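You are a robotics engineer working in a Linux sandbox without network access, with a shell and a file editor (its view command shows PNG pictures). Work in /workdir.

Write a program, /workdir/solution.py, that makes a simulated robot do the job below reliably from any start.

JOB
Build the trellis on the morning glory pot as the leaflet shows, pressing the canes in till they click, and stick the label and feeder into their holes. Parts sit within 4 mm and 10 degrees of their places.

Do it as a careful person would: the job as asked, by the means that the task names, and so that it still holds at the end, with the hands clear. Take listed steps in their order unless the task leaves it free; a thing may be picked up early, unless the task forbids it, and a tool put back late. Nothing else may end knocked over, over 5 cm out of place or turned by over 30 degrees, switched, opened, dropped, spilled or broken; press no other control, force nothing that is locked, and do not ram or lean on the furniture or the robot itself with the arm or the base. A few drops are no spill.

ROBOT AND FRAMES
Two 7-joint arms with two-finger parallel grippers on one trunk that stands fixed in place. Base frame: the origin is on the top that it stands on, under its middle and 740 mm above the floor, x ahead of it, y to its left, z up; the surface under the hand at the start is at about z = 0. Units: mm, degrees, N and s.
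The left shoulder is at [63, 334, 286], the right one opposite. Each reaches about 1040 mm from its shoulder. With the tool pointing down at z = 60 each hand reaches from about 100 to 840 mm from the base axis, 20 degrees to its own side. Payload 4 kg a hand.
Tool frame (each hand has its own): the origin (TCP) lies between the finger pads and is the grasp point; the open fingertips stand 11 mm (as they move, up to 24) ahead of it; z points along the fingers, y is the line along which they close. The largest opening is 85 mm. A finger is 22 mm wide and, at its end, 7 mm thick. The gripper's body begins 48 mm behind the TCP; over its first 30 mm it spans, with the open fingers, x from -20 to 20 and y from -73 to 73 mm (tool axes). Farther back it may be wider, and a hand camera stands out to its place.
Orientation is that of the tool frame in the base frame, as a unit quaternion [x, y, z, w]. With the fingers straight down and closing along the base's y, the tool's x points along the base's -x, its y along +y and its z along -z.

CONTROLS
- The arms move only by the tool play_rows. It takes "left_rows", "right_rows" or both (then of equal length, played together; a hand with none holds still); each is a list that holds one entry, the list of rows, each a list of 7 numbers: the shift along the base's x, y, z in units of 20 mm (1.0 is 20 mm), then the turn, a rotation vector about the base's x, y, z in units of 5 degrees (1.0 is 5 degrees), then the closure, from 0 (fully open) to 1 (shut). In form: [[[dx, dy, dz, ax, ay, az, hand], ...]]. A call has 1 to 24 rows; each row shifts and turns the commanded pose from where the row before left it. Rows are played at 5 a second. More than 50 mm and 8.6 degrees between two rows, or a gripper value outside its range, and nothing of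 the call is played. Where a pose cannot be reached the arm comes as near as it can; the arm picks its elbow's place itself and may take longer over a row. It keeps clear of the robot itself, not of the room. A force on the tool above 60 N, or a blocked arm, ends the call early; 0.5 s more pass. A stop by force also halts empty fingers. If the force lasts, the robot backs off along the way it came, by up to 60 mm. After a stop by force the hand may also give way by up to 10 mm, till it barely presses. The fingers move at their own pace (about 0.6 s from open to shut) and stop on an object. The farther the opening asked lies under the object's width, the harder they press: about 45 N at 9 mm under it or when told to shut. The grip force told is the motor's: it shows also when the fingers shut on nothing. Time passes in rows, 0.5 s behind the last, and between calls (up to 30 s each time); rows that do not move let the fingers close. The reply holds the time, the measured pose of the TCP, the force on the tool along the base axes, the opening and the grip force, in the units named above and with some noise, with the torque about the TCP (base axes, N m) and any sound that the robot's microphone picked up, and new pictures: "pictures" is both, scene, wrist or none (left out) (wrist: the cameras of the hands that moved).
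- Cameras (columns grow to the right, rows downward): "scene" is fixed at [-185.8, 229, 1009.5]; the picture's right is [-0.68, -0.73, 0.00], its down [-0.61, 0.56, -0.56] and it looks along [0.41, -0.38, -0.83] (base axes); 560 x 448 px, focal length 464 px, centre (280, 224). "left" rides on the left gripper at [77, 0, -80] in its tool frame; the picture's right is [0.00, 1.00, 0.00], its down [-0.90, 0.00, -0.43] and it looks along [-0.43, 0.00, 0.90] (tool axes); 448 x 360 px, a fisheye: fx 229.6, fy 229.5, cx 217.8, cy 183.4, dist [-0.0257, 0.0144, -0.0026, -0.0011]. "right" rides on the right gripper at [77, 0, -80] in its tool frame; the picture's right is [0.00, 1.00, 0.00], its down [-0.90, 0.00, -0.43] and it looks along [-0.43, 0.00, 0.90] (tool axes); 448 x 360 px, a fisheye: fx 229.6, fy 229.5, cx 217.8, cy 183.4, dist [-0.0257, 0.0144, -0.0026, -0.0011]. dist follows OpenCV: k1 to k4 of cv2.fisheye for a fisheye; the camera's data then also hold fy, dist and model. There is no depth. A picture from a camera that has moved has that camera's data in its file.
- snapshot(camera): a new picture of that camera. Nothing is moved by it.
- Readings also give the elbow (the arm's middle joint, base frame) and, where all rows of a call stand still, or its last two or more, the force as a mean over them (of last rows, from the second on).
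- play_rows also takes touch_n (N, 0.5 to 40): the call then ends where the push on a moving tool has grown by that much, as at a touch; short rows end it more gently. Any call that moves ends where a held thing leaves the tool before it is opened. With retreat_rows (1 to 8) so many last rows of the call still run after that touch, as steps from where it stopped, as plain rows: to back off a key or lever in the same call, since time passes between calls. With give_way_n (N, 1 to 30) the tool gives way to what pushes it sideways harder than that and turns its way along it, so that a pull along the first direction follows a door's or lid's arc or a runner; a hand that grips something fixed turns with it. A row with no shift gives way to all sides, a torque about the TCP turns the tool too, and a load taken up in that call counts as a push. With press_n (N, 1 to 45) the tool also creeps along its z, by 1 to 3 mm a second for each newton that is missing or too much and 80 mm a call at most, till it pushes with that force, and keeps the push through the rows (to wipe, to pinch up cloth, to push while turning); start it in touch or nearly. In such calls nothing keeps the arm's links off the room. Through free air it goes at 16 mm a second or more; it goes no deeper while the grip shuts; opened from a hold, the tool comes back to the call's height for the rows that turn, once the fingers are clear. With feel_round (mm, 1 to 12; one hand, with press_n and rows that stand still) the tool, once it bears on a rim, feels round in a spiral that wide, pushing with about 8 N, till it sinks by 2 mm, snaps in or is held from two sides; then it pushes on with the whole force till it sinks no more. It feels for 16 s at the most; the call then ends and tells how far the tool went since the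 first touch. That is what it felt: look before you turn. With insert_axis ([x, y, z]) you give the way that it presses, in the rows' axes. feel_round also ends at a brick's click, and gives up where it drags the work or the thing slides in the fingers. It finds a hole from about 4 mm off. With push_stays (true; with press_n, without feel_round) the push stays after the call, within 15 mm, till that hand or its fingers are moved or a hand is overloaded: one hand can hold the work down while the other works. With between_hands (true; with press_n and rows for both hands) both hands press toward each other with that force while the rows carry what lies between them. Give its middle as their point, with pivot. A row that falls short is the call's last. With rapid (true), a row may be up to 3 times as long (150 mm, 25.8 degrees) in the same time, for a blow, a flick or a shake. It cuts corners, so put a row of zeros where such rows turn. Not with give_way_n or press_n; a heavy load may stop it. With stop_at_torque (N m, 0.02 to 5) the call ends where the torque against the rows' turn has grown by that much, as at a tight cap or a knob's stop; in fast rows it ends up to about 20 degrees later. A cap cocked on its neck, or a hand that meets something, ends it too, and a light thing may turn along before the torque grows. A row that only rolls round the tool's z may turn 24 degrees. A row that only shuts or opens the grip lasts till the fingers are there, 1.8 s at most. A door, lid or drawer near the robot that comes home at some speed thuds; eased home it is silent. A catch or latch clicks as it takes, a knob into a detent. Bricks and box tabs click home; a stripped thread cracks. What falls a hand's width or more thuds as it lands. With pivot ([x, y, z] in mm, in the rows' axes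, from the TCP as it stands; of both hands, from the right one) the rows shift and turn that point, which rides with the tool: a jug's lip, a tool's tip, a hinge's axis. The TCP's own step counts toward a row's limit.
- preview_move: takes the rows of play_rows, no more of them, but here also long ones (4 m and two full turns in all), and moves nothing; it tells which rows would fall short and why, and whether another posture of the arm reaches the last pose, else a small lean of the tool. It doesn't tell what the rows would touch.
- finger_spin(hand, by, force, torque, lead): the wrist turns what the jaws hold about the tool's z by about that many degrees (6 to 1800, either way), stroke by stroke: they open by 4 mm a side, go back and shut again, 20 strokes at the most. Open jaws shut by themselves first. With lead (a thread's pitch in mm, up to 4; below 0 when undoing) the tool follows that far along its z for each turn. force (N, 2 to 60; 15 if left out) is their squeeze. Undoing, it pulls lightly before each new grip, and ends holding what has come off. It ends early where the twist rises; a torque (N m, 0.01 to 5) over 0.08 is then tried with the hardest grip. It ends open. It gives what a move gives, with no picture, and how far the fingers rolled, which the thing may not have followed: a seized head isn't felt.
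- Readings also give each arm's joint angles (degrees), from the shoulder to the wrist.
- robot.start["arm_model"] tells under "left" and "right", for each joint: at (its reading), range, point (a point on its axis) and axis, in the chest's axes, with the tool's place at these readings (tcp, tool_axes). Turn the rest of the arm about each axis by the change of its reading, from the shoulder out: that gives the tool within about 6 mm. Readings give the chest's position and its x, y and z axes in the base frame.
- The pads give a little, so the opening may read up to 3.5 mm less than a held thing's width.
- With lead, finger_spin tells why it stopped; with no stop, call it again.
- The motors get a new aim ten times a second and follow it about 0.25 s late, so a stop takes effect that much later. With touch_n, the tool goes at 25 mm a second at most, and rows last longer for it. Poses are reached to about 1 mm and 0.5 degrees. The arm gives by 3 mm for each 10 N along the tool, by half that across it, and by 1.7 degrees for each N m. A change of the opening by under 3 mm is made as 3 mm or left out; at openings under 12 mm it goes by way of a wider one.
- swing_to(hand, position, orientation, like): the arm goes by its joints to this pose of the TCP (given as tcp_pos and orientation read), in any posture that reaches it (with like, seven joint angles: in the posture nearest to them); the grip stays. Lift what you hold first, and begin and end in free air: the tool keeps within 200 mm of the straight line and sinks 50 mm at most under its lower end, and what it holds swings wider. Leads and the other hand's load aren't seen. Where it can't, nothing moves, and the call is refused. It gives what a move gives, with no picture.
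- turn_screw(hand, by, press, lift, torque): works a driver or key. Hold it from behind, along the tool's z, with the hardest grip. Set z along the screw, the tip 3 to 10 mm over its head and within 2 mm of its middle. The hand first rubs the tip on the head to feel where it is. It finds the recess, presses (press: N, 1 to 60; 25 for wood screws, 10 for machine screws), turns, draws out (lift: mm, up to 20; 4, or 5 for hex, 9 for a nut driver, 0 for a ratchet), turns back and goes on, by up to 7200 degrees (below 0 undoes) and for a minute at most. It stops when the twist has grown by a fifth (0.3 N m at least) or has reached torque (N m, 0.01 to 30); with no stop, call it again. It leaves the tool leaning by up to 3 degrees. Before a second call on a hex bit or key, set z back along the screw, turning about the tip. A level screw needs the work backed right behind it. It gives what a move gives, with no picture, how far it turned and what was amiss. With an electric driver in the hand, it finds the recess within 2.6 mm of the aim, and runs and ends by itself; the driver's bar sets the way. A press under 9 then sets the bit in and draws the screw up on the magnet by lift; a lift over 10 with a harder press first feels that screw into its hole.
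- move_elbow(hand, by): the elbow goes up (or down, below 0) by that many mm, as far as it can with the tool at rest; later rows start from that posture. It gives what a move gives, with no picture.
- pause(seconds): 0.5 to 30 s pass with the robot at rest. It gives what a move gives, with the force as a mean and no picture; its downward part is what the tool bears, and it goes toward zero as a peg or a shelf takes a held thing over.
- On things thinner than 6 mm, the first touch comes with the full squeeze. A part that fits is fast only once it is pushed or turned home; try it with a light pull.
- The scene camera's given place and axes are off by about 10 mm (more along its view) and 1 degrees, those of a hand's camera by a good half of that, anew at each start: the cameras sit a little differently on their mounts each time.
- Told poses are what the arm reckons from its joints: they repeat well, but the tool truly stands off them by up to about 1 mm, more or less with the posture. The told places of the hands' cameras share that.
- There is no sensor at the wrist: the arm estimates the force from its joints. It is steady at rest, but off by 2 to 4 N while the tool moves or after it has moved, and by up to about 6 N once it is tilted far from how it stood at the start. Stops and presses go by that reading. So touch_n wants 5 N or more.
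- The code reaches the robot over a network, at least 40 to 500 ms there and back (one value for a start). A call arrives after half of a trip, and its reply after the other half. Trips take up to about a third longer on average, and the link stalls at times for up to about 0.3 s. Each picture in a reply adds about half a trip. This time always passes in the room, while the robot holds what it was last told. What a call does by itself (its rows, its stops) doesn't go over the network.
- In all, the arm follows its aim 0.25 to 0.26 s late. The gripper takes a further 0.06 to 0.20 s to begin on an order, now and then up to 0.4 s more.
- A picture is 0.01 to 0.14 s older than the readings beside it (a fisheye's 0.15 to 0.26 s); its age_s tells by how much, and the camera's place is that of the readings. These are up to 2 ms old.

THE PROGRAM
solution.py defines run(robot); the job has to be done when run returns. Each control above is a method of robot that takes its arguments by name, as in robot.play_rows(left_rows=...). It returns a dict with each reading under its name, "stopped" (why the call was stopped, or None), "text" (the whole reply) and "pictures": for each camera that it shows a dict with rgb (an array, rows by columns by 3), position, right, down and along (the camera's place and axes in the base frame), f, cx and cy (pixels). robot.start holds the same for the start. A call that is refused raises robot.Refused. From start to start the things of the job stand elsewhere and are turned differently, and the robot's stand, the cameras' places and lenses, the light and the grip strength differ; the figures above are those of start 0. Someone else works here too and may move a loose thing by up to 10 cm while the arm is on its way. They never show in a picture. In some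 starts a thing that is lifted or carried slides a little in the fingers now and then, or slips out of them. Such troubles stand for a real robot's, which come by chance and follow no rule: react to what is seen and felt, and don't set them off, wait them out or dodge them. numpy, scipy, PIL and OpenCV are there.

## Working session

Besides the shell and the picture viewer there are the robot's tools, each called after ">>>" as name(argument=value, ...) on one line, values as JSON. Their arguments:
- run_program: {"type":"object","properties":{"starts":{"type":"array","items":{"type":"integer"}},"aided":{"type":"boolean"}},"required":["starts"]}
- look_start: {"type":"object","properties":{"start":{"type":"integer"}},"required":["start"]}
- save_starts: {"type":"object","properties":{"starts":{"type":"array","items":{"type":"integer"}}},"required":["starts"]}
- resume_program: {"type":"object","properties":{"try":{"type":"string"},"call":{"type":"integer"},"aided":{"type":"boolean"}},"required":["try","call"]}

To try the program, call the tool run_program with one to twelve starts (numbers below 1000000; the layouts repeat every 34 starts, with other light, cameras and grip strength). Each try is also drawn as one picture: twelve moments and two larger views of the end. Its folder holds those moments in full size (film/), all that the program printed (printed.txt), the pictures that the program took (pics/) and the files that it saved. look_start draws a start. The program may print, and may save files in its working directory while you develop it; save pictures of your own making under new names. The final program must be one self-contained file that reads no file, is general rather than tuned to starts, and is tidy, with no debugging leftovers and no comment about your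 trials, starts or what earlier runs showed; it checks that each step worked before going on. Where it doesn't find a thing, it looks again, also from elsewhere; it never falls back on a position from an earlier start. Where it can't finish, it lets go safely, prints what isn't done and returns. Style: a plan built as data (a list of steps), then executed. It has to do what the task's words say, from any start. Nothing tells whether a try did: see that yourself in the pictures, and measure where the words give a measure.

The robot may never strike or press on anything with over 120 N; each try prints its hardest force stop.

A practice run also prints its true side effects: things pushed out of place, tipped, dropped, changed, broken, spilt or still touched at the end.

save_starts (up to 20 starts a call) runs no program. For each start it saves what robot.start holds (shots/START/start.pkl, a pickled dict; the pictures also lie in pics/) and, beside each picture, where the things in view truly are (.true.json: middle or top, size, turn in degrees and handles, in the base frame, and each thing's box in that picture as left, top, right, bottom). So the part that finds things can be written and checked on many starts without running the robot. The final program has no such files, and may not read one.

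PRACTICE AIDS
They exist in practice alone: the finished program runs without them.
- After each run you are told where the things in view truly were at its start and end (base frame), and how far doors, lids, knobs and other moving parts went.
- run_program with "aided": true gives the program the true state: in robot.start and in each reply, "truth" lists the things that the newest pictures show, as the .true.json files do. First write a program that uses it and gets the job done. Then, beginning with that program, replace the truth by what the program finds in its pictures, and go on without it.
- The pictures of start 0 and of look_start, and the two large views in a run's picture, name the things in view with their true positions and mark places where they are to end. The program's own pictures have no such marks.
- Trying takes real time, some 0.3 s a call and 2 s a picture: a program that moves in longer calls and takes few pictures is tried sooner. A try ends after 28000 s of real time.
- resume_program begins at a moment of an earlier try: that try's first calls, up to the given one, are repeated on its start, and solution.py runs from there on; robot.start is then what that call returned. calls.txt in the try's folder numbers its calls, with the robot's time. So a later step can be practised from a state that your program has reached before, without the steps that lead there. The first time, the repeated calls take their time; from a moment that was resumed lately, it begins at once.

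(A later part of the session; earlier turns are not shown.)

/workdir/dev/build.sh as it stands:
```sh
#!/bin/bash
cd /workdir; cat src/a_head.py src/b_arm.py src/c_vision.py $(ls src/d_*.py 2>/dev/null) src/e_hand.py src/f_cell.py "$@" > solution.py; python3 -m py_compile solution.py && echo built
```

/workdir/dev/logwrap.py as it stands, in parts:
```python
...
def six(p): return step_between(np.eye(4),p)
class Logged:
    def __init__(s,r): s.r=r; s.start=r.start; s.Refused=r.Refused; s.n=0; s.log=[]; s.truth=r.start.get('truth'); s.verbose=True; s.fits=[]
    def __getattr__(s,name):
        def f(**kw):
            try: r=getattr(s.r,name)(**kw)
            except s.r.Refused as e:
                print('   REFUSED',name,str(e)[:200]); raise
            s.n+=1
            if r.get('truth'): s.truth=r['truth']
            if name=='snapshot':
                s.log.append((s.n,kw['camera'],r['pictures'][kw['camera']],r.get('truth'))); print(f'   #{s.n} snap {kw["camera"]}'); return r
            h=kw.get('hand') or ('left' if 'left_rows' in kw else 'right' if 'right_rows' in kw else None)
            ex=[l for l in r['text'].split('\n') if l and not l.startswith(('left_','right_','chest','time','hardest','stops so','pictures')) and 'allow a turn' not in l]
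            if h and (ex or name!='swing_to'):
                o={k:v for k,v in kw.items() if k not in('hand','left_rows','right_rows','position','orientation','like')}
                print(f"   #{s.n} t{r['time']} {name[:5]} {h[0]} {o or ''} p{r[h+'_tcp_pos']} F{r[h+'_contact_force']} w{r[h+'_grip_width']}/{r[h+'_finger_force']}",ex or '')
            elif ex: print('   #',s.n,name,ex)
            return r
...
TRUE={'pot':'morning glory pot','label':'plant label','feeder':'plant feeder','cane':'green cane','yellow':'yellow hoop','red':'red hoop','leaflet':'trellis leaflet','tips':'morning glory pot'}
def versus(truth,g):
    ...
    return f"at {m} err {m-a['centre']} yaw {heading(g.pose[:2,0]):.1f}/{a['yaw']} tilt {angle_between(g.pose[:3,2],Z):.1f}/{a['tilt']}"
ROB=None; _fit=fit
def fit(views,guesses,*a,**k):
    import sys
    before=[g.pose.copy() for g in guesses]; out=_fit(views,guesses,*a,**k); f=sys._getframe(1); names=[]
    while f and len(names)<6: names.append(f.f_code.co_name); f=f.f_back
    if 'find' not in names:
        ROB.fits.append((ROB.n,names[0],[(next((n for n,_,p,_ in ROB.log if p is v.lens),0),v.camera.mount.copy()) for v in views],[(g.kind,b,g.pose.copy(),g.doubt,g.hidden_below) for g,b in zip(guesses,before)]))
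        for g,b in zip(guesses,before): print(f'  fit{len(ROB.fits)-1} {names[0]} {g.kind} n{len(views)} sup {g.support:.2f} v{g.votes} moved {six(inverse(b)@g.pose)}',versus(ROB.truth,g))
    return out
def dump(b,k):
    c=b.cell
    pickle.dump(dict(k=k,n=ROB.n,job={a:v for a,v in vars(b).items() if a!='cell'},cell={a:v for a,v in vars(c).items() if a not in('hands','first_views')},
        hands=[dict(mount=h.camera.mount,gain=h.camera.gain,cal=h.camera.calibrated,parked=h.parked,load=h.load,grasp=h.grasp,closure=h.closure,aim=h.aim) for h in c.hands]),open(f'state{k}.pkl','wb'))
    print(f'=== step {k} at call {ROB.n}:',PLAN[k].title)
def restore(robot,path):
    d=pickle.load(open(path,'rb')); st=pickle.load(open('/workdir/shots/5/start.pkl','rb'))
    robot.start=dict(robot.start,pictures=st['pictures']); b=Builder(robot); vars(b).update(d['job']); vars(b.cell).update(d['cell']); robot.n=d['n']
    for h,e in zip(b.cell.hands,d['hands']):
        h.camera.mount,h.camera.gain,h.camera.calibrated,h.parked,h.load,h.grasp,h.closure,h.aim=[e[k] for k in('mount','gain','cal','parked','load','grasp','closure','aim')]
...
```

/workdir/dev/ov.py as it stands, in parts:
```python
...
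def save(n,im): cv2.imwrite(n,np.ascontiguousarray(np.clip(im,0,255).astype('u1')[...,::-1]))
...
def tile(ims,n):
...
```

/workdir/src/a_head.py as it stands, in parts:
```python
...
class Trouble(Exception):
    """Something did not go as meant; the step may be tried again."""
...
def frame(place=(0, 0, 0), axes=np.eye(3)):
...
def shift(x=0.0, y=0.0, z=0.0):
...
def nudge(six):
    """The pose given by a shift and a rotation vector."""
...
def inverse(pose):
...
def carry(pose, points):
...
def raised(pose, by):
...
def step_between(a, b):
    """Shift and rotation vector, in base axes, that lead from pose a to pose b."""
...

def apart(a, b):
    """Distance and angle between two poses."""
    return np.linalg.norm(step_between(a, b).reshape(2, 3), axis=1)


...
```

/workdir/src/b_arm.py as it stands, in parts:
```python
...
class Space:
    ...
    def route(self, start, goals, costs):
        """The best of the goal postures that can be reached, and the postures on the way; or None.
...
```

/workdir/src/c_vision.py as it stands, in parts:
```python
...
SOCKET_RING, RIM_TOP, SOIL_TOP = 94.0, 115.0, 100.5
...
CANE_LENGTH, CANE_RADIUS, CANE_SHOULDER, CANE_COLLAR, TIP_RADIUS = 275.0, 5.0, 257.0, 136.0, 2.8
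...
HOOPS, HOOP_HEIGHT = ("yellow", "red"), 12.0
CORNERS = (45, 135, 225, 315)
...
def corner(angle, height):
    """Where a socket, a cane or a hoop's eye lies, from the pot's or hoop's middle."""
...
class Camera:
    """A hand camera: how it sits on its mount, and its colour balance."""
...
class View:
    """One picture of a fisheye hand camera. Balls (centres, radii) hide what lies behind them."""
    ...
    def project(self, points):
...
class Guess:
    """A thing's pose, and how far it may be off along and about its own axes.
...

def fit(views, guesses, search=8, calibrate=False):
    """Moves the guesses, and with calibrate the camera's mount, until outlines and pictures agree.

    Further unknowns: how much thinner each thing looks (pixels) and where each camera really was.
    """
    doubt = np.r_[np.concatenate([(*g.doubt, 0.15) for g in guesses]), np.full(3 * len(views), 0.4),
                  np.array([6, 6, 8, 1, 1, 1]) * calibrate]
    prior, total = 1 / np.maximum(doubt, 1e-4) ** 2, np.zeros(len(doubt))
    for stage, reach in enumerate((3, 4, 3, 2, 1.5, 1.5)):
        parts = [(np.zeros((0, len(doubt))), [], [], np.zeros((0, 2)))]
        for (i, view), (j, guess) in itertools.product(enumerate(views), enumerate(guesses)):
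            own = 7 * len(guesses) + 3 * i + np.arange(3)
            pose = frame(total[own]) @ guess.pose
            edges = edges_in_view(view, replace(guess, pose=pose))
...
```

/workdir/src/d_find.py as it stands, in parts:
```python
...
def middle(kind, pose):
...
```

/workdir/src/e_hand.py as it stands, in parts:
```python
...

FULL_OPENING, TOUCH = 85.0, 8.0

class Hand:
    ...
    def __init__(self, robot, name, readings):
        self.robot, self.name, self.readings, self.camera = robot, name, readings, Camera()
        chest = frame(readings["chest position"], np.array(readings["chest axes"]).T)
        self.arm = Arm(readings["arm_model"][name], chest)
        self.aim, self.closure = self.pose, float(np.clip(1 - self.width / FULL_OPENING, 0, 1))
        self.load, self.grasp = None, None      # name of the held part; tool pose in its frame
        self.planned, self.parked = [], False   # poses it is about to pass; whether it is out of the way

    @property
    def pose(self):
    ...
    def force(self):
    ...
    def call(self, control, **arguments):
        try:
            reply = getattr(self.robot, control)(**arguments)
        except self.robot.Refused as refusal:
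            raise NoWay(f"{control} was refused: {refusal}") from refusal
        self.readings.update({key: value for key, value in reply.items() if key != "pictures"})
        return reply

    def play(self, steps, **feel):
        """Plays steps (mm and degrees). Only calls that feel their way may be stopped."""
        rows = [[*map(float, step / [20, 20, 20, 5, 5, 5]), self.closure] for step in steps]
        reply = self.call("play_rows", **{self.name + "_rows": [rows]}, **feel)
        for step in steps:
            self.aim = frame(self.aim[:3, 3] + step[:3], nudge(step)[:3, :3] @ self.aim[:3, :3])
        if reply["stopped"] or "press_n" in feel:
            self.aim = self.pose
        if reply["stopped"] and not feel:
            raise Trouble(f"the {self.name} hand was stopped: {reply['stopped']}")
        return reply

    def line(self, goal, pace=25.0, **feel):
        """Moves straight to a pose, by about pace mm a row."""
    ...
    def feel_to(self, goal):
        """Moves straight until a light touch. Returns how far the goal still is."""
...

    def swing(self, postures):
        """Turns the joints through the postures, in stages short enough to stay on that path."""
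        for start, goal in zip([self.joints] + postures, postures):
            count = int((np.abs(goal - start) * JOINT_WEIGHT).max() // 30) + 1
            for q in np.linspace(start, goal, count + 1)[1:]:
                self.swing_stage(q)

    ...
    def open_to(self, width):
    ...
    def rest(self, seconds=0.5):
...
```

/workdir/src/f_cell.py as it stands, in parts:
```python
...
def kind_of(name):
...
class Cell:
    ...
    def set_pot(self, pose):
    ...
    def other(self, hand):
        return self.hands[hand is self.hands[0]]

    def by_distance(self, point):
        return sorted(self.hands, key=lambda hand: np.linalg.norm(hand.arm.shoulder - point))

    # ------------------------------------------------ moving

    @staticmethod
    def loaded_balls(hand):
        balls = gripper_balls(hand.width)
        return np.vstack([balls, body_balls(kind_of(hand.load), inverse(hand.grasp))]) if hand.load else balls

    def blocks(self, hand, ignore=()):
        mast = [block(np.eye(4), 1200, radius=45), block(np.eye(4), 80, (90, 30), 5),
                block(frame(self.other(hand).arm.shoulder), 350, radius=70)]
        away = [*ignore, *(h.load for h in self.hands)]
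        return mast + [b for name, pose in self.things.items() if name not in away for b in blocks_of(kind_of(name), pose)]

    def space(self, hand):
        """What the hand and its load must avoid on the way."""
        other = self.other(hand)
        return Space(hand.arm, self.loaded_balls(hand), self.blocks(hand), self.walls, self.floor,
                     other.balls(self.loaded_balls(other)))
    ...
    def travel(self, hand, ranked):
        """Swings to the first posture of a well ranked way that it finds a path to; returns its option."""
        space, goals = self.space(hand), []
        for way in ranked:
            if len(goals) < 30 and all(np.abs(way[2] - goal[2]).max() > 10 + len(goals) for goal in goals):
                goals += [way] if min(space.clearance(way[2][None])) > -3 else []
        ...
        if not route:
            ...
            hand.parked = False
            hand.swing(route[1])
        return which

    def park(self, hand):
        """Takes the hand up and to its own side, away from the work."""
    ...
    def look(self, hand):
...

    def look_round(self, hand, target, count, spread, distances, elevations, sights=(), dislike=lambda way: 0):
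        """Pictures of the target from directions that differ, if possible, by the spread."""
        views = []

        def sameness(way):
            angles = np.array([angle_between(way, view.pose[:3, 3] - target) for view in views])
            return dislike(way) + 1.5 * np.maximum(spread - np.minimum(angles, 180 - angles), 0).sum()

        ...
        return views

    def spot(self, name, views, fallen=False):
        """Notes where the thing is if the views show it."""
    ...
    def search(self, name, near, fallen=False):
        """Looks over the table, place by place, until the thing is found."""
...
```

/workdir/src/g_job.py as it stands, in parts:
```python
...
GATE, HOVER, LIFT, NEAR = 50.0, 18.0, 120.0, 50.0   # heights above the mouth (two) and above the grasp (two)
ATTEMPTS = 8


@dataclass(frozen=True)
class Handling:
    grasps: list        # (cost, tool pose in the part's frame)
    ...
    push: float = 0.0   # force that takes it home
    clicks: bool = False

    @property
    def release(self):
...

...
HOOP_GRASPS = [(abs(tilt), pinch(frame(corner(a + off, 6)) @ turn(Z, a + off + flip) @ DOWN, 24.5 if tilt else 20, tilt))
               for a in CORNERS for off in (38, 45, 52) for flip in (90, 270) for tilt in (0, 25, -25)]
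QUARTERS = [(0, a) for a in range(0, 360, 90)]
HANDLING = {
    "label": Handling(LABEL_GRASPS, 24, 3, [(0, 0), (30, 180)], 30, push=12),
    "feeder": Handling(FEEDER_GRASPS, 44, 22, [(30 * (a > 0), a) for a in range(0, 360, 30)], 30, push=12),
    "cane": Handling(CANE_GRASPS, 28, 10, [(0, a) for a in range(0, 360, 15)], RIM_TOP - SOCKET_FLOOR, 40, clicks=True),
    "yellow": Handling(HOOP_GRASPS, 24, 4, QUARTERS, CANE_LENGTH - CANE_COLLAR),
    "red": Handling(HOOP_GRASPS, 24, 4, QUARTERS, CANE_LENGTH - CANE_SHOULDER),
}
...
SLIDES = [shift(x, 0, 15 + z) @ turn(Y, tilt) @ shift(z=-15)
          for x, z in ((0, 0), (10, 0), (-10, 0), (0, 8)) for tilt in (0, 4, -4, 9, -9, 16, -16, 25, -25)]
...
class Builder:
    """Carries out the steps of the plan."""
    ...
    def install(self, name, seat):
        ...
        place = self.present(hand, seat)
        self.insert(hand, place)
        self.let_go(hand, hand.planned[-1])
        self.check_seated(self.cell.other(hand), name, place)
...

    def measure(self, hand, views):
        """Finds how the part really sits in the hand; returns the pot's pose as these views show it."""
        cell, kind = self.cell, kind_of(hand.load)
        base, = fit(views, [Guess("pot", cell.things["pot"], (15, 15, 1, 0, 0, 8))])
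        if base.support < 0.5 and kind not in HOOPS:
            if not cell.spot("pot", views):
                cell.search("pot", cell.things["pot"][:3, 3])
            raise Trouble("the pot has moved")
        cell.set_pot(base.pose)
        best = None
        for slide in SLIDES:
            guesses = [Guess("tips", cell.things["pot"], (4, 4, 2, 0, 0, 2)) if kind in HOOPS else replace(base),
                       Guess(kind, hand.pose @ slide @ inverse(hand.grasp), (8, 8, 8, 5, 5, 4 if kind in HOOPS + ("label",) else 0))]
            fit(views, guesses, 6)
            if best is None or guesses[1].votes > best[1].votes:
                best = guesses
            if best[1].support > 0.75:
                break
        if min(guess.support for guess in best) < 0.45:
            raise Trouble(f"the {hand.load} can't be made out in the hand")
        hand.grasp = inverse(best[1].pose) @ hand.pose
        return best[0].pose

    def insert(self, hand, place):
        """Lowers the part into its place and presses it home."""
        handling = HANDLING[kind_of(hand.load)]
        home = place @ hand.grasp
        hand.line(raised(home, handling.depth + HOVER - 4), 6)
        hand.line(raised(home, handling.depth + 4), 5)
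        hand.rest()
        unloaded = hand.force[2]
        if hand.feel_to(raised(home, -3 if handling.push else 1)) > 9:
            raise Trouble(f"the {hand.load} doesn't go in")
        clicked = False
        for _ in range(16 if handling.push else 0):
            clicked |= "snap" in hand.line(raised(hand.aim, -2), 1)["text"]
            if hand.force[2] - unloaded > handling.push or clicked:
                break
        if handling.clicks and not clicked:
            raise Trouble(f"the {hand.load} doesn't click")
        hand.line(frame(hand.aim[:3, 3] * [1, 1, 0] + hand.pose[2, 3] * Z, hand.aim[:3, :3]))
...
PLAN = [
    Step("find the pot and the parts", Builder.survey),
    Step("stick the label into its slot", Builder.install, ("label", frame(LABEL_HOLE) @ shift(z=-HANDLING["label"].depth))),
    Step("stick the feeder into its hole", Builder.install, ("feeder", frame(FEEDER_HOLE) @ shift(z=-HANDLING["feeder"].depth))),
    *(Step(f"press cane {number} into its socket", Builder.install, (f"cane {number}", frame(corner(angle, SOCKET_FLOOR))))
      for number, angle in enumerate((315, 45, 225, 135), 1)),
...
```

View /workdir/runs/011_start5/film.png

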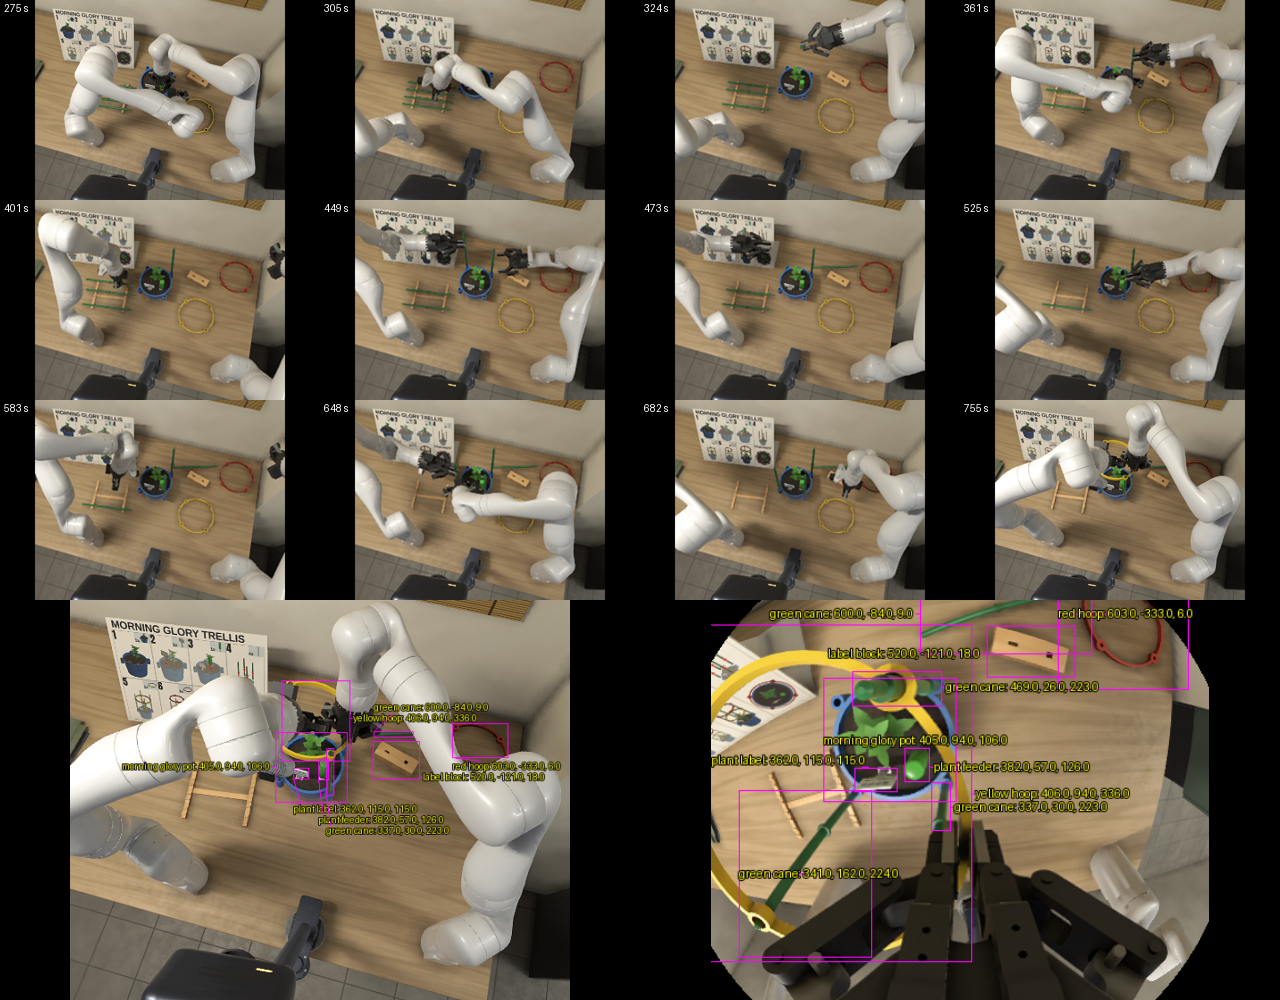

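```bash
cd /workdir; dev/build.sh src/g_job.py; python3 - <<'EOF'
exec(open('dev/ov.py').read())
d=pickle.load(open('runs/008_start5/log.pkl','rb'))
P={n:p for n,c,p,T in d['log']}
def crop(n,pt,h,fi):
    vs=dict(d['fits'][fi][2]); cam=Camera(); cam.mount=vs[n]; v=View(P[n],cam,(np.array([[0,0,-999.]]),np.array([1.])))
    c=v.project(np.array([pt]))[0].astype(int); im=np.pad(v.rgb,((h,h),(h,h),(0,0)))
    return cv2.resize(im[c[1]:c[1]+2*h,c[0]:c[0]+2*h],(300,300),interpolation=cv2.INTER_LANCZOS4)
ims=[crop(n,(380,54,135),28,43) for n in (109,116,118)]+[crop(70,(364,111,140),35,4)]
for n in (349,355): ims+=[crop(n,(x,y,360),25,102) for x,y in((340,162),(473,159))]
ims+=[crop(357,(x,y,370),35,102) for x,y in((340,162),(473,159),(470,26),(337,29))]
save('v/a.png',tile(ims,4))
EOF
```

```text
built
```

View /workdir/v/a.png

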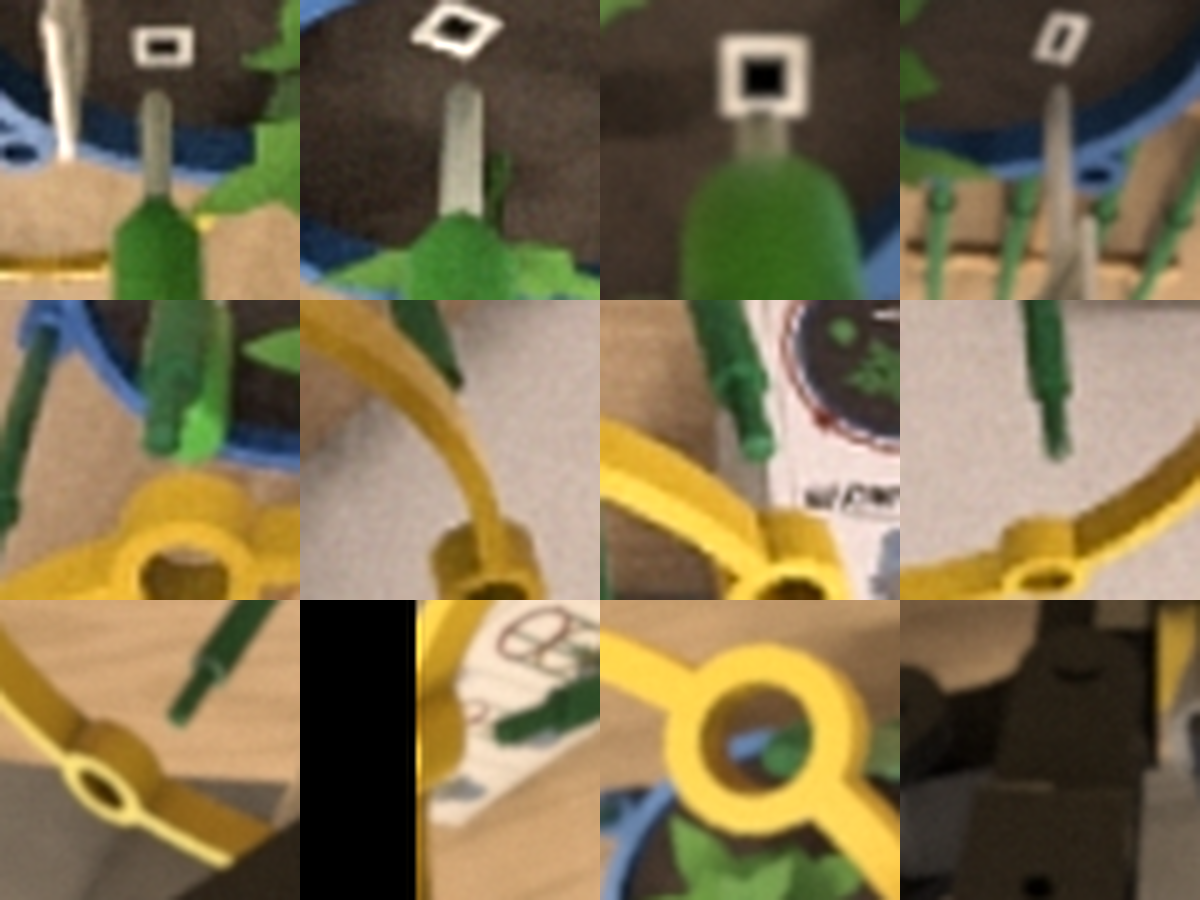

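```bash
cd /workdir; python3 - <<'EOF'
p='src/a_head.py'; s=open(p).read()
s=s.replace('''def apart(a, b):''','''def stepped(pose, step):
    return frame(pose[:3, 3] + step[:3], nudge(step)[:3, :3] @ pose[:3, :3])


def apart(a, b):''')
open(p,'w').write(s)

p='src/e_hand.py'; s=open(p).read()
s=s.replace('''            self.aim = frame(self.aim[:3, 3] + step[:3], nudge(step)[:3, :3] @ self.aim[:3, :3])
        if reply["stopped"] or "press_n" in feel:
            self.aim = self.pose
        if reply["stopped"] and not feel:
''','''            self.aim = stepped(self.aim, step)
        if reply["stopped"]:
            self.aim = self.pose
        if reply["stopped"] and not feel:
''')
s=s.replace('''        self.planned, self.parked = [], False   # poses it is about to pass; whether it is out of the way
''','''        self.planned, self.parked = [], False   # poses it is about to pass; whether it is out of the way
        self.free_height, self.clicks = 0.0, 0  # where it came down from; clicks heard so far
''')
s=s.replace('''        self.readings.update({key: value for key, value in reply.items() if key != "pictures"})
''','''        self.readings.update({key: value for key, value in reply.items() if key != "pictures"})
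        self.clicks += "snap" in reply["text"].partition("heard:")[2]
''')
s=s.replace('''    def swing(self, postures):''','''    def steer(self, goal, count):
        """Sinks to a pose in short steps, each of which makes up for how far the last one strayed."""
        rise = max(self.pose[2, 3] - goal[2, 3], 0)
        for height, drop in zip(np.linspace(rise, 0, count + 1), np.full(count, rise / count)):
            stray = step_between(self.pose, raised(goal, height))
            self.play([STEER_GAIN * stray - drop * np.eye(6)[2]])

    def swing(self, postures):''')
s=s.replace("FULL_OPENING, TOUCH = 85.0, 8.0","FULL_OPENING, TOUCH, STEER_GAIN = 85.0, 8.0, 0.7")
open(p,'w').write(s)

p='src/f_cell.py'; s=open(p).read()
s=s.replace('''            hand.swing(route[1])
        return which''','''            hand.free_height = 0.0
            hand.swing(route[1])
        hand.free_height = hand.aim[2, 3]
        return which''')
open(p,'w').write(s)

p='src/c_vision.py'; s=open(p).read()
s=s.replace("def fit(views, guesses, search=8, calibrate=False):","def fit(views, guesses, search=8, calibrate=False, stray=0.4):")
s=s.replace("np.full(3 * len(views), 0.4)","np.full(3 * len(views), stray)")
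s=s.replace("and where each camera really was.","and how far each camera strays (mm).")
open(p,'w').write(s)

p='src/g_job.py'; s=open(p).read()
a=s.index('    def measure(self'); b=s.index('@dataclass(frozen=True)\nclass Step')
s=s[:a]+'''    def measure(self, hand, views):
        """Finds how the part really sits in the hand; returns the pot's pose as these views show it."""
        cell, kind = self.cell, kind_of(hand.load)
        base, = fit(views, [Guess("pot", cell.things["pot"], (15, 15, 1, 0, 0, 8))], stray=1.5)
        if base.support < 0.5 and kind not in HOOPS:
            if not cell.spot("pot", views):
                cell.search("pot", cell.things["pot"][:3, 3])
            raise Trouble("the pot has moved")
        cell.set_pot(base.pose)
        best = None
        for slide in SLIDES:
            guesses = [Guess("tips", cell.things["pot"], (4, 4, 2, 0, 0, 2)) if kind in HOOPS else replace(base),
                       Guess(kind, hand.pose @ slide @ inverse(hand.grasp), (8, 8, 8, 5, 5, 4 if kind in HOOPS + ("label",) else 0))]
            fit(views, guesses, 6, stray=1.0)
            if best is None or guesses[1].votes > best[1].votes:
                best = guesses
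            if best[1].support > 0.75:
                break
        note("measure", best)
        if min(guess.support for guess in best) < 0.45:
            raise Trouble(f"the {hand.load} can't be made out in the hand")
        hand.grasp = inverse(best[1].pose) @ hand.pose
        return best[0].pose

    def press_home(self, hand, place):
        """Lowers a stake or cane into its hole and presses it home."""
        handling, home, clicks = HANDLING[kind_of(hand.load)], place @ hand.grasp, hand.clicks
        hand.line(raised(home, handling.depth + HOVER - 4), 6)
        hand.steer(raised(home, handling.depth + 4), 3)
        hand.rest()
        unloaded = hand.force[2]
        if hand.feel_to(raised(hand.aim, -handling.depth - 7)) > 9:
            raise Trouble(f"the {hand.load} doesn't go in")
        for _ in range(16):
            if hand.force[2] - unloaded > handling.push or hand.clicks > clicks:
                break
            hand.line(raised(hand.aim, -2), 1)
        if handling.clicks and hand.clicks == clicks:
            raise Trouble(f"the {hand.load} doesn't click")
        hand.line(raised(hand.aim, hand.pose[2, 3] - hand.aim[2, 3]))

    def thread(self, hand, place):
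        """Works a hoop's eyes past the edges that they can catch on and slides it down."""
        kind, home = hand.load, place @ hand.grasp
        catch = HANDLING[kind].catch
        hand.line(raised(home, HANDLING[kind].depth + HOVER - 4), 6)
        hand.steer(raised(home, catch + 2), 8)
        note("steered", (hand, raised(home, catch + 2)))
        hand.line(raised(hand.aim, -7), 1.5)
        for width in WIGGLES:
            hand.line(hand.aim) if not width else self.wiggle(hand, width)
            hoop, = fit([self.cell.look(h) for h in self.cell.hands],
                        [Guess(kind, hand.pose @ inverse(hand.grasp), (3, 3, 5, 3, 3, 2))], 4, stray=1.0)
            eyes = carry(inverse(place) @ hoop.pose, [corner(a, 0) for a in CORNERS])
            note("eyes", (hoop, eyes[:, 2] - catch, width))
            if hoop.support > 0.45 and eyes[:, 2].max() < catch - 2:
                break
        else:
            raise Trouble(f"the {kind} hoop hangs on a cane")
        hand.grasp = inverse(hoop.pose) @ hand.pose
        if hand.feel_to(raised(hand.aim, 1 - eyes[:, 2].min())) > 5:
            raise Trouble(f"the {kind} hoop jams")

    @staticmethod
    def wiggle(hand, width):
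        """Circles and twists the held hoop a little, and comes back to where it was."""
        phase = np.linspace(0, 2 * np.pi, 24, endpoint=False)[::-1]
        size = width * np.sqrt(np.sin(phase / 2))
        offsets = np.zeros((25, 6))
        offsets[1:, [0, 1, 5]] = (size * [np.cos(3 * phase), np.sin(3 * phase), 0.4 * np.sin(2 * phase)]).T
        hand.play(np.diff(offsets, axis=0))

    def let_go(self, hand, away):
        name = hand.load
        self.cell.things[name] = hand.pose @ inverse(hand.grasp)
        hand.open_to(HANDLING[kind_of(name)].release)
        hand.load, hand.planned, hand.free_height = None, [], 0.0
        hand.line(hand.aim @ shift(z=-np.linalg.norm(away[:3, 3] - hand.aim[:3, 3])), 15)

    def check_seated(self, watcher, name, place):
        """Looks, if need be from several sides, whether the part stands in its place."""
        cell, kind = self.cell, kind_of(name)
        views = [cell.look(watcher)]
        for _ in range(3):
            part, = fit(views[-1:], [Guess(kind, place, (1, 1, 8, 3, 3, 2), 0 if kind in HOOPS else RIM_TOP + 2)], 4)
            note("seated", [part])
            if part.support > 0.5 and (apart(part.pose, place) < (4, 8)).all():
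                cell.seats[name] = inverse(cell.things["pot"]) @ place
                return cell.set_pot(cell.things["pot"])
            cell.park(cell.other(watcher))
            views += cell.look_round(watcher, middle(kind, place), 1, 50, (260, 320, 380), (35, 50, 25), earlier=views)
        raise Trouble(f"the {name} doesn't sit in its place")

    # ------------------------------------------------ ending

    def recover(self):
        """Backs out of whatever went wrong; a hand that has lost its part opens."""
        for hand in self.cell.hands:
            hand.planned = []
            hand.rest()
            if hand.load and not self.holds(hand):
                self.cell.things.pop(hand.load, None)
                self.last_seen[kind_of(hand.load)] = hand.pose[:3, 3] * [1, 1, 0]
                hand.open_to(HANDLING[kind_of(hand.load)].opening)
                hand.load = None
            if hand.free_height > hand.pose[2, 3] + 3:
                hand.line(raised(hand.aim, hand.free_height - hand.aim[2, 3]), 8)

    def withdraw(self):
        for hand in self.cell.hands:
            self.cell.park(hand)


'''+s[b:]
s=s.replace('''        self.insert(hand, place)
''','''        (self.thread if name in HOOPS else self.press_home)(hand, place)
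''')
s=s.replace('''    @staticmethod
    def check_grip(hand):
        thickness = HANDLING[kind_of(hand.load)].thickness
        if not max(thickness - 3.5, 1.2) < hand.width < thickness + 4:
            raise''','''    @staticmethod
    def holds(hand):
        thickness = HANDLING[kind_of(hand.load)].thickness
        return max(thickness - 3.5, 1.2) < hand.width < thickness + 4

    def check_grip(self, hand):
        if not self.holds(hand):
            raise''')
s=s.replace('''    clicks: bool = False
''','''    clicks: bool = False
    catch: float = 0.0  # height over its place at which a hoop's eyes have the least room
''')
s=s.replace('Handling(HOOP_GRASPS, 24, 4, QUARTERS, CANE_LENGTH - CANE_COLLAR)','Handling(HOOP_GRASPS, 24, 6, QUARTERS, CANE_LENGTH - CANE_COLLAR, catch=CANE_SHOULDER - CANE_COLLAR)')
s=s.replace('Handling(HOOP_GRASPS, 24, 4, QUARTERS, CANE_LENGTH - CANE_SHOULDER)','Handling(HOOP_GRASPS, 24, 6, QUARTERS, CANE_LENGTH - CANE_SHOULDER, catch=CANE_LENGTH - CANE_SHOULDER)')
s=s.replace("[(30 * (a > 0), a) for a in range(0, 360, 30)]","[(0, a) for a in range(0, 360, 15)]")
s=s.replace("ATTEMPTS = 8","WIGGLES, ATTEMPTS = (0, 1.2, 2.0, 2.8), 6")
s=s.rstrip()+'''


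def carry_out(builder, step):
    """Tries a step until it has worked; tells whether it has."""
    for _ in range(ATTEMPTS):
        try:
            step.action(builder, *step.arguments)
            return True
        except Trouble as trouble:
            print(f"{step.title}: {trouble}")
            with suppress(Trouble):
                builder.recover()
    return False


def run(robot):
    builder = Builder(robot)
    for number, step in enumerate(PLAN):
        if not carry_out(builder, step):
            print("Not done: " + "; ".join(left.title for left in PLAN[number:]) + ".")
            return
    print("The trellis is built.")
'''
open(p,'w').write(s)

p='src/f_cell.py'; s=open(p).read()
s=s.replace('''sights=(), dislike=lambda way: 0):
        """Pictures of the target from directions that differ, if possible, by the spread."""''','''sights=(), earlier=()):
        """Pictures of the target from directions that differ, if possible, by the spread, also from earlier ones."""''')
s=s.replace("for view in views])\n            return dislike(way) + 1.5","for view in (*earlier, *views)])\n            return 1.5")
open(p,'w').write(s)

p='dev/logwrap.py'; s=open(p).read()
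a=s.index("ROB=None; _fit=fit"); b=s.index("def dump")
s=s[:a]+'''ROB=None; _fit=fit
def show(name,g): print(f'  fit{getattr(g,"no","")} {name} {g.kind} sup {g.support:.2f} v{g.votes} moved {g.moved}',versus(ROB.truth,g))
def fit(views,guesses,*a,**k):
    import sys
    before=[g.pose.copy() for g in guesses]; out=_fit(views,guesses,*a,**k); f=sys._getframe(1); names=[]
    while f and len(names)<6: names.append(f.f_code.co_name); f=f.f_back
    if 'find' not in names:
        ROB.fits.append((ROB.n,names[0],[(next((n for n,_,p,_ in ROB.log if p is v.lens),0),v.camera.mount.copy(),v.depth.astype('f2') if 0 else None) for v in views],[(g.kind,b,g.pose.copy(),g.doubt,g.hidden_below) for g,b in zip(guesses,before)]))
        for g,b in zip(guesses,before):
            g.no=len(ROB.fits)-1; g.moved=six(inverse(b)@g.pose)
            if names[0] not in('measure','thread','check_seated'): show(names[0],g)
    return out
def note(name,x):
    if name=='steered': print('  steered error',step_between(x[1],x[0].pose),'aim',step_between(x[1],x[0].aim))
    elif name=='eyes': show(f'eyes {x[1]} after wiggle {x[2]}',x[0])
    else:
        for g in x: show(name,g)
'''+s[b:]
s=s.replace("""            if r.get('truth'): s.truth=r['truth']
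""","""            if r.get('truth'):
                for a in r['truth']:
                    o=[b for b in s.known if b['name']==a['name']]
                    if a['name']!='green cane':
                        if o and np.abs(np.array(a['centre'])-o[0]['centre']).max()>2.5 and a['name'] not in s.busy(): print('  MOVED',a['name'],o[0]['centre'],o[0]['yaw'],'->',a['centre'],a['yaw'],a['tilt'])
                        s.known=[b for b in s.known if b['name']!=a['name']]+[a]
                s.truth=r['truth']
""").replace("s.fits=[]","s.fits=[]; s.known=list(s.truth or []); s.busy=lambda:[]")
s=s.replace("if l and not l.startswith","if l and not l.startswith").replace("ex=[l for l in r['text']","ex=[l[:110] for l in r['text']")
open(p,'w').write(s)
EOF
cat > dev/full.py <<'EOF'
RESUME=None
def run(robot):
    global ROB
    ROB=robot=Logged(robot)
    b,k0=restore(robot,RESUME) if RESUME else (Builder(robot),0)
    res='DONE'; t0=time.time()
    try:
        for k,step in list(enumerate(PLAN))[k0:]:
            robot.busy=lambda: [TRUE[kind_of(step.arguments[0])]] if step.arguments else []
            dump(b,k)
            if not carry_out(b,step): res='GAVE UP at '+step.title; break
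    except Exception: print(traceback.format_exc()); res='CRASH'
    robot.save(); print('\n'*2+'.'*3000); print('RESULT',res,f'real {time.time()-t0:.0f}s cpu {time.process_time():.0f}s')
EOF
sed -i "s/print('\\\\n'\*2+'.'\*3000); //" dev/full.py
dev/build.sh src/g_job.py dev/logwrap.py dev/full.py; tail -2 dev/full.py
```

```text
built
    except Exception: print(traceback.format_exc()); res='CRASH'
    robot.save(); print('RESULT',res,f'real {time.time()-t0:.0f}s cpu {time.process_time():.0f}s')
```

>>> run_program(starts=[5,6,9], aided=true)

```text
start 5: the program ran to its end; ended at 969 s after 481 calls; force stops 0; side effects: mg low is still touched; picture: runs/012_start5/film.png
truly, at the start (base frame, mm): yellow hoop middle [314.0, -155.0, 6.0], turned 2.0 degrees; red hoop middle [603.0, -333.0, 6.0], turned -93.0 degrees; plant label middle [529.0, -92.0, 51.0], turned -107.0 degrees; plant feeder middle [510.0, -151.0, 62.0], turned -107.0 degrees; green cane middle [233.0, 323.0, 17.0], turned -173.0 degrees; green cane middle [275.0, 328.0, 17.0], turned 7.0 degrees; green cane middle [319.0, 334.0, 17.0], turned 7.0 degrees; green cane middle [362.0, 340.0, 17.0], turned 7.0 degrees; morning glory pot middle [405.0, 90.0, 106.0], turned -90.0 degrees; trellis leaflet middle [568.0, 474.0, 133.0], turned -83.0 degrees; label block middle [520.0, -120.0, 18.0], turned -107.0 degrees; cane rest middle [298.0, 329.0, 8.0], turned -83.0 degrees
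truly, at the end (base frame, mm): yellow hoop middle [392.0, 68.0, 417.0], turned 179.0 degrees; red hoop middle [603.0, -333.0, 6.0], turned -93.0 degrees; plant label middle [356.0, 95.0, 115.0], turned -101.0 degrees; plant feeder middle [361.0, 39.0, 126.0], turned -179.0 degrees; green cane middle [341.0, 145.0, 223.0], turned -95.0 degrees; green cane middle [315.0, 15.0, 223.0], turned 109.0 degrees; green cane middle [446.0, -11.0, 223.0], turned 106.0 degrees; green cane middle [471.0, 120.0, 223.0], turned -71.0 degrees; morning glory pot middle [393.0, 67.0, 106.0], turned -101.0 degrees
 touches too early
  MOVED plant label [363.0, 87.0, 118.0] -90.0 -> [356.0, 94.0, 115.0] -101.0 1
  MOVED plant feeder [381.0, 32.0, 133.0] -167.0 -> [361.0, 39.0, 126.0] -179.0 4
  MOVED morning glory pot [403.0, 65.0, 110.0] -90.0 -> [393.0, 67.0, 106.0] -101.0 0
   #420 t831.2 play_ r  p[393.0, -2.4, 437.3] F[-0.5, 0.7, -1.8] w7.7/45.3 
   #422 t834.2 play_ r {'touch_n': 8.0} p[393.6, -2.3, 403.4] F[-0.2, 1.0, 1.6] w7.3/45.0 
   #423 t835.0 play_ l  p[224.5, 615.6, 539.5] F[0.9, -0.8, 0.1] w85.1/0.0 
   #428 snap left
   #434 snap left
   #436 snap right
  fit109 measure tips sup 0.80 v289 moved [ 0.3  -2.83 -1.09 -0.   -0.   -9.35] at [393.68  67.61 104.91] err [ 0.68  0.61 -1.09] yaw -11.0/-101.0 tilt 0.0/0
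  fit109 measure yellow sup 0.83 v345 moved [-0.24  0.01 -6.33  3.62 -1.35  0.09] at [406.03  90.74 378.03] err [0.03 0.74 0.03] yaw -89.9/-90.0 tilt 7.6/8
slide the yellow hoop down to the collars: the yellow or the pot has shifted
   #439 t877.1 play_ r  p[393.1, -2.8, 434.9] F[-0.5, 2.0, -2.3] w7.3/45.1 
   #444 t890.3 play_ r {'touch_n': 8.0} p[300.0, 82.8, 407.6] F[0.3, 2.6, -0.1] w7.3/45.7 
   #445 t891.2 play_ l  p[224.6, 615.4, 539.4] F[1.2, 1.2, 2.6] w85.1/0.0 
   #449 snap left
   #455 snap left
   #457 snap right
  fit112 measure tips sup 0.12 v103 moved [-6.81  7.65 -2.02 -0.   -0.   -3.2 ] at [387.34  76.01 103.98] err [-5.66  9.01 -2.02] yaw -4.4/-101.0 tilt 0.0/0
  fit112 measure yellow sup 0.70 v238 moved [ 0.96 -2.19  0.36 -3.93  0.85 -0.02] at [392.4  71.9 383.9] err [ 0.4  0.9 -0.1] yaw 178.4/178.0 tilt 0.5/1
slide the yellow hoop down to the collars: the yellow can't be made out in the hand
   #460 t925.0 play_ r  p[299.7, 82.1, 439.6] F[-1.4, 0.9, -1.8] w7.3/45.8 
   #466 t935.9 play_ r {'touch_n': 8.0} p[300.7, 79.5, 407.3] F[-0.6, 1.3, -0.9] w7.3/45.5 
   #467 t936.8 play_ l  p[225.5, 615.4, 540.1] F[1.0, 0.4, 1.9] w85.1/0.1 
   #470 snap left
   #476 snap left
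   #478 snap right
  fit148 measure tips sup 0.16 v126 moved [-7.34  7.99 -1.71  0.   -0.   -2.66] at [386.9   75.77 104.29] err [-6.1   8.77 -1.71] yaw -4.0/-101.0 tilt 0.0/0
  fit148 measure yellow sup 0.59 v231 moved [ 0.77 -0.73  1.13 -0.01  0.6  -0.06] at [393.51  68.45 384.59] err [ 0.51  0.45 -0.41] yaw 178.6/179.0 tilt 0.6/1
slide the yellow hoop down to the collars: the yellow can't be made out in the hand
   #481 t968.8 play_ r  p[300.5, 79.5, 439.8] F[-1.6, 0.8, -1.5] w7.3/45.0 
RESULT GAVE UP at slide the yellow hoop down to the collars real 1281s cpu 87s

start 6: the program ran to its end; ended at 822 s after 439 calls; force stops 0; side effects: mg low is still touched; picture: runs/012_start6/film.png
truly, at the start (base frame, mm): yellow hoop middle [349.0, -501.0, 6.0], turned -89.0 degrees; red hoop middle [586.0, -584.0, 6.0], turned -81.0 degrees; plant label middle [571.0, -291.0, 51.0], turned -74.0 degrees; plant feeder middle [588.0, -351.0, 62.0], turned -74.0 degrees; green cane middle [154.0, 84.0, 17.0], turned 168.0 degrees; green cane middle [196.0, 74.0, 17.0], turned -12.0 degrees; green cane middle [239.0, 65.0, 17.0], turned -12.0 degrees; green cane middle [281.0, 55.0, 17.0], turned -12.0 degrees; trellis leaflet middle [573.0, 109.0, 133.0], turned -93.0 degrees; morning glory pot middle [405.0, -210.0, 106.0], turned -90.0 degrees; label block middle [579.0, -320.0, 18.0], turned -74.0 degrees
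truly, at the end (base frame, mm): yellow hoop middle [405.0, -210.0, 412.0], turned 90.0 degrees; red hoop middle [586.0, -584.0, 6.0], turned -81.0 degrees; plant label middle [361.0, -193.0, 115.0], turned -90.0 degrees; plant feeder middle [381.0, -251.0, 126.0], turned 170.0 degrees; green cane middle [336.0, -146.0, 223.0], turned -86.0 degrees; green cane middle [336.0, -279.0, 223.0], turned 105.0 degrees; green cane middle [469.0, -146.0, 223.0], turned -93.0 degrees; green cane middle [469.0, -279.0, 223.0], turned 87.0 degrees; morning glory pot middle [403.0, -213.0, 106.0], turned -90.0 degrees
 #395 t763.5 play_ r  p[313.0, -221.0, 387.6] F[-1.6, 0.5, 0.4] w7.2/52.7 
   #396 t764.3 play_ r  p[313.0, -220.5, 383.8] F[-0.2, 0.4, 1.1] w7.2/52.5 
   #397 t765.1 play_ r  p[311.8, -221.3, 379.9] F[0.0, 0.9, 1.1] w7.2/52.9 
   #398 t765.9 play_ r  p[313.8, -221.4, 376.1] F[-0.5, -0.5, 0.9] w7.2/52.4 
   #399 t766.7 play_ r  p[312.4, -220.8, 372.4] F[-0.2, -0.1, 0.5] w7.2/52.2 
   #400 t767.5 play_ r  p[312.9, -221.2, 367.9] F[-0.8, -0.2, 0.6] w7.2/52.5 
  steered error [-0.01 -0.19 -0.66 -0.21 -0.08  0.03] aim [ 0.43 -0.14  0.17 -0.24  0.1  -0.04]
   #401 t769.1 play_ r  p[313.5, -220.7, 363.7] F[-1.2, 0.5, 4.6] w7.2/52.5 
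   #402 t769.9 play_ r  p[313.5, -220.7, 363.6] F[-1.0, 0.6, 4.6] w7.2/52.4 
   #404 snap left
   #406 snap right
  fit138 eyes [-2.23  0.48 -0.13 -2.84] after wiggle 0 yellow sup 0.55 v127 moved [-0.87  0.62  1.92  0.13  1.17  0.01] at [ 405.49 -209.9   345.78] err [ 0.49 -0.9  -0.22] yaw -179.8/90.0 tilt 1.2/1
   #407 t777.9 play_ r  p[313.3, -221.2, 362.3] F[-2.0, -0.8, 4.8] w7.6/53.0 
   #409 snap left
   #411 snap right
  fit139 eyes [-3.3   0.65 -0.05 -4.  ] after wiggle 1.2 yellow sup 0.53 v120 moved [-1.23  0.19  2.84  0.01  1.71  0.19] at [ 405.6  -210.23  345.28] err [ 0.6  -0.23  0.28] yaw -179.6/90.0 tilt 1.7/2
   #412 t785.8 play_ r  p[312.9, -221.2, 362.1] F[-1.8, 0.9, 2.0] w7.6/52.2 
   #414 snap left
   #416 snap right
  fit140 eyes [-3.33  0.56  0.08 -3.81] after wiggle 2.0 yellow sup 0.54 v121 moved [-1.02  1.47  2.75  0.01  1.6  -0.71] at [ 405.09 -211.42  345.33] err [ 0.09 -0.42  0.33] yaw 179.7/90.0 tilt 1.7/2
   #417 t793.7 play_ r  p[312.3, -221.6, 362.2] F[-2.4, -2.5, 2.6] w7.2/52.6 
   #419 snap left
   #421 snap right
  fit141 eyes [-3.13  0.41 -0.57 -4.11] after wiggle 2.8 yellow sup 0.53 v117 moved [-0.85  1.29  2.7   0.05  1.6  -0.76] at [ 404.16 -212.06  345.11] err [ 0.16 -0.06  0.11] yaw 179.1/89.0 tilt 1.6/2
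slide the yellow hoop down to the collars: the yellow hoop hangs on a cane
   #424 t801.1 play_ r  p[313.4, -220.9, 437.9] F[-1.3, -1.1, -0.2] w7.6/52.7 
slide the yellow hoop down to the collars: the right hand has no free way
slide the yellow hoop down to the collars: the right hand has no free way
slide the yellow hoop down to the collars: the right hand has no free way
slide the yellow hoop down to the collars: the right hand has no free way
slide the yellow hoop down to the collars: the right hand has no free way
RESULT GAVE UP at slide the yellow hoop down to the collars real 1043s cpu 79s

start 9: the program ran to its end; ended at 979 s after 492 calls; force stops 0; side effects: mg low is still touched; picture: runs/012_start9/film.png
truly, at the start (base frame, mm): yellow hoop middle [146.0, -654.0, 6.0], turned -46.0 degrees; red hoop middle [584.0, -800.0, 6.0], turned 26.0 degrees; plant label middle [483.0, -557.0, 51.0], turned -77.0 degrees; plant feeder middle [497.0, -617.0, 62.0], turned -77.0 degrees; green cane middle [151.0, -176.0, 17.0], turned -172.0 degrees; green cane middle [193.0, -171.0, 17.0], turned 8.0 degrees; green cane middle [237.0, -165.0, 17.0], turned 8.0 degrees; green cane middle [280.0, -159.0, 17.0], turned 8.0 degrees; morning glory pot middle [405.0, -410.0, 106.0], turned -90.0 degrees; label block middle [490.0, -586.0, 18.0], turned -77.0 degrees; trellis leaflet middle [600.0, -79.0, 133.0], turned -85.0 degrees
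truly, at the end (base frame, mm): yellow hoop middle [405.0, -410.0, 414.0], turned -90.0 degrees; red hoop middle [584.0, -800.0, 6.0], turned 26.0 degrees; plant label middle [364.0, -394.0, 115.0], turned -91.0 degrees; plant feeder middle [379.0, -452.0, 126.0], turned -8.0 degrees; green cane middle [340.0, -347.0, 223.0], turned -103.0 degrees; green cane middle [471.0, -481.0, 223.0], turned 71.0 degrees; green cane middle [338.0, -480.0, 223.0], turned 73.0 degrees; green cane middle [473.0, -348.0, 223.0], turned -60.0 degrees; morning glory pot middle [405.0, -414.0, 106.0], turned -91.0 degrees; label block middle [490.0, -586.0, 18.0], turned -77.0 degrees
9 t917.5 play_ r  p[392.8, -501.4, 387.0] F[-1.7, -0.6, 0.7] w7.3/57.8 
   #450 t918.3 play_ r  p[392.7, -501.6, 384.3] F[-0.7, -1.1, -0.6] w7.3/58.5 
   #451 t919.2 play_ r  p[391.9, -502.1, 380.1] F[0.3, -0.6, -1.2] w7.3/58.1 
   #452 t920.0 play_ r  p[392.1, -501.3, 376.5] F[-1.9, -1.3, 1.0] w7.3/58.2 
   #453 t920.9 play_ r  p[392.2, -501.3, 371.9] F[-2.2, -0.2, 2.1] w7.3/57.8 
   #454 t921.8 play_ r  p[392.5, -501.1, 369.0] F[-2.9, -0.4, 1.0] w7.3/58.3 
  steered error [ 0.21  0.55  0.32 -0.35  0.24 -0.2 ] aim [-0.05 -0.3   0.36 -0.06  0.16 -0.25]
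   #455 t923.4 play_ r  p[392.5, -501.4, 365.9] F[-1.9, 0.9, 8.6] w7.3/58.6 
   #456 t924.3 play_ r  p[392.4, -501.4, 365.8] F[-2.0, 1.0, 8.4] w7.3/58.4 
   #458 snap left
   #460 snap right
  fit175 eyes [-2.06 -1.2  -1.19 -2.05] after wiggle 0 yellow sup 0.74 v183 moved [ 0.27 -0.17 -0.03  0.24  0.24 -0.03] at [ 405.27 -409.76  345.25] err [-0.73  0.24  0.25] yaw -0.7/-91.0 tilt 0.4/1
   #461 t932.4 play_ r  p[392.5, -502.0, 362.0] F[-1.8, 0.4, 0.5] w7.3/58.2 
   #463 snap left
   #465 snap right
  fit176 eyes [-1.91 -0.03 -3.12 -5.  ] after wiggle 1.2 yellow sup 0.75 v181 moved [ 0.22 -0.12  2.06  1.22  0.47 -0.05] at [ 405.17 -410.19  344.36] err [-0.83 -0.19 -0.64] yaw -0.7/-91.0 tilt 1.6/2
   #466 t940.7 play_ r  p[391.7, -502.9, 362.3] F[-1.1, -1.4, -1.1] w7.3/58.3 
   #468 snap left
   #470 snap right
  fit177 eyes [-1.96 -0.23 -2.96 -4.7 ] after wiggle 2.0 yellow sup 0.72 v179 moved [ 0.57 -0.36  1.78  1.08  0.63 -0.15] at [ 404.99 -411.35  344.41] err [-0.01 -0.35 -0.59] yaw -0.9/-91.0 tilt 1.4/1
   #471 t949.0 play_ r  p[391.9, -503.0, 362.2] F[-1.0, -3.9, 0.8] w7.3/57.9 
   #473 snap left
   #475 snap right
  fit178 eyes [-1.96 -0.32 -3.21 -4.85] after wiggle 2.8 yellow sup 0.76 v183 moved [ 0.64 -0.25  2.39  1.49  0.7  -0.08] at [ 405.3  -411.49  344.29] err [-0.7  -0.49 -0.71] yaw -0.9/-91.0 tilt 1.4/1
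slide the yellow hoop down to the collars: the yellow hoop hangs on a cane
   #478 t956.8 play_ r  p[392.3, -502.2, 435.3] F[-1.1, -1.3, -3.2] w7.3/57.7 
slide the yellow hoop down to the collars: the right hand has no free way
slide the yellow hoop down to the collars: the right hand has no free way
slide the yellow hoop down to the collars: the right hand has no free way
slide the yellow hoop down to the collars: the right hand has no free way
slide the yellow hoop down to the collars: the right hand has no free way
RESULT GAVE UP at slide the yellow hoop down to the collars real 1219s cpu 83s
```

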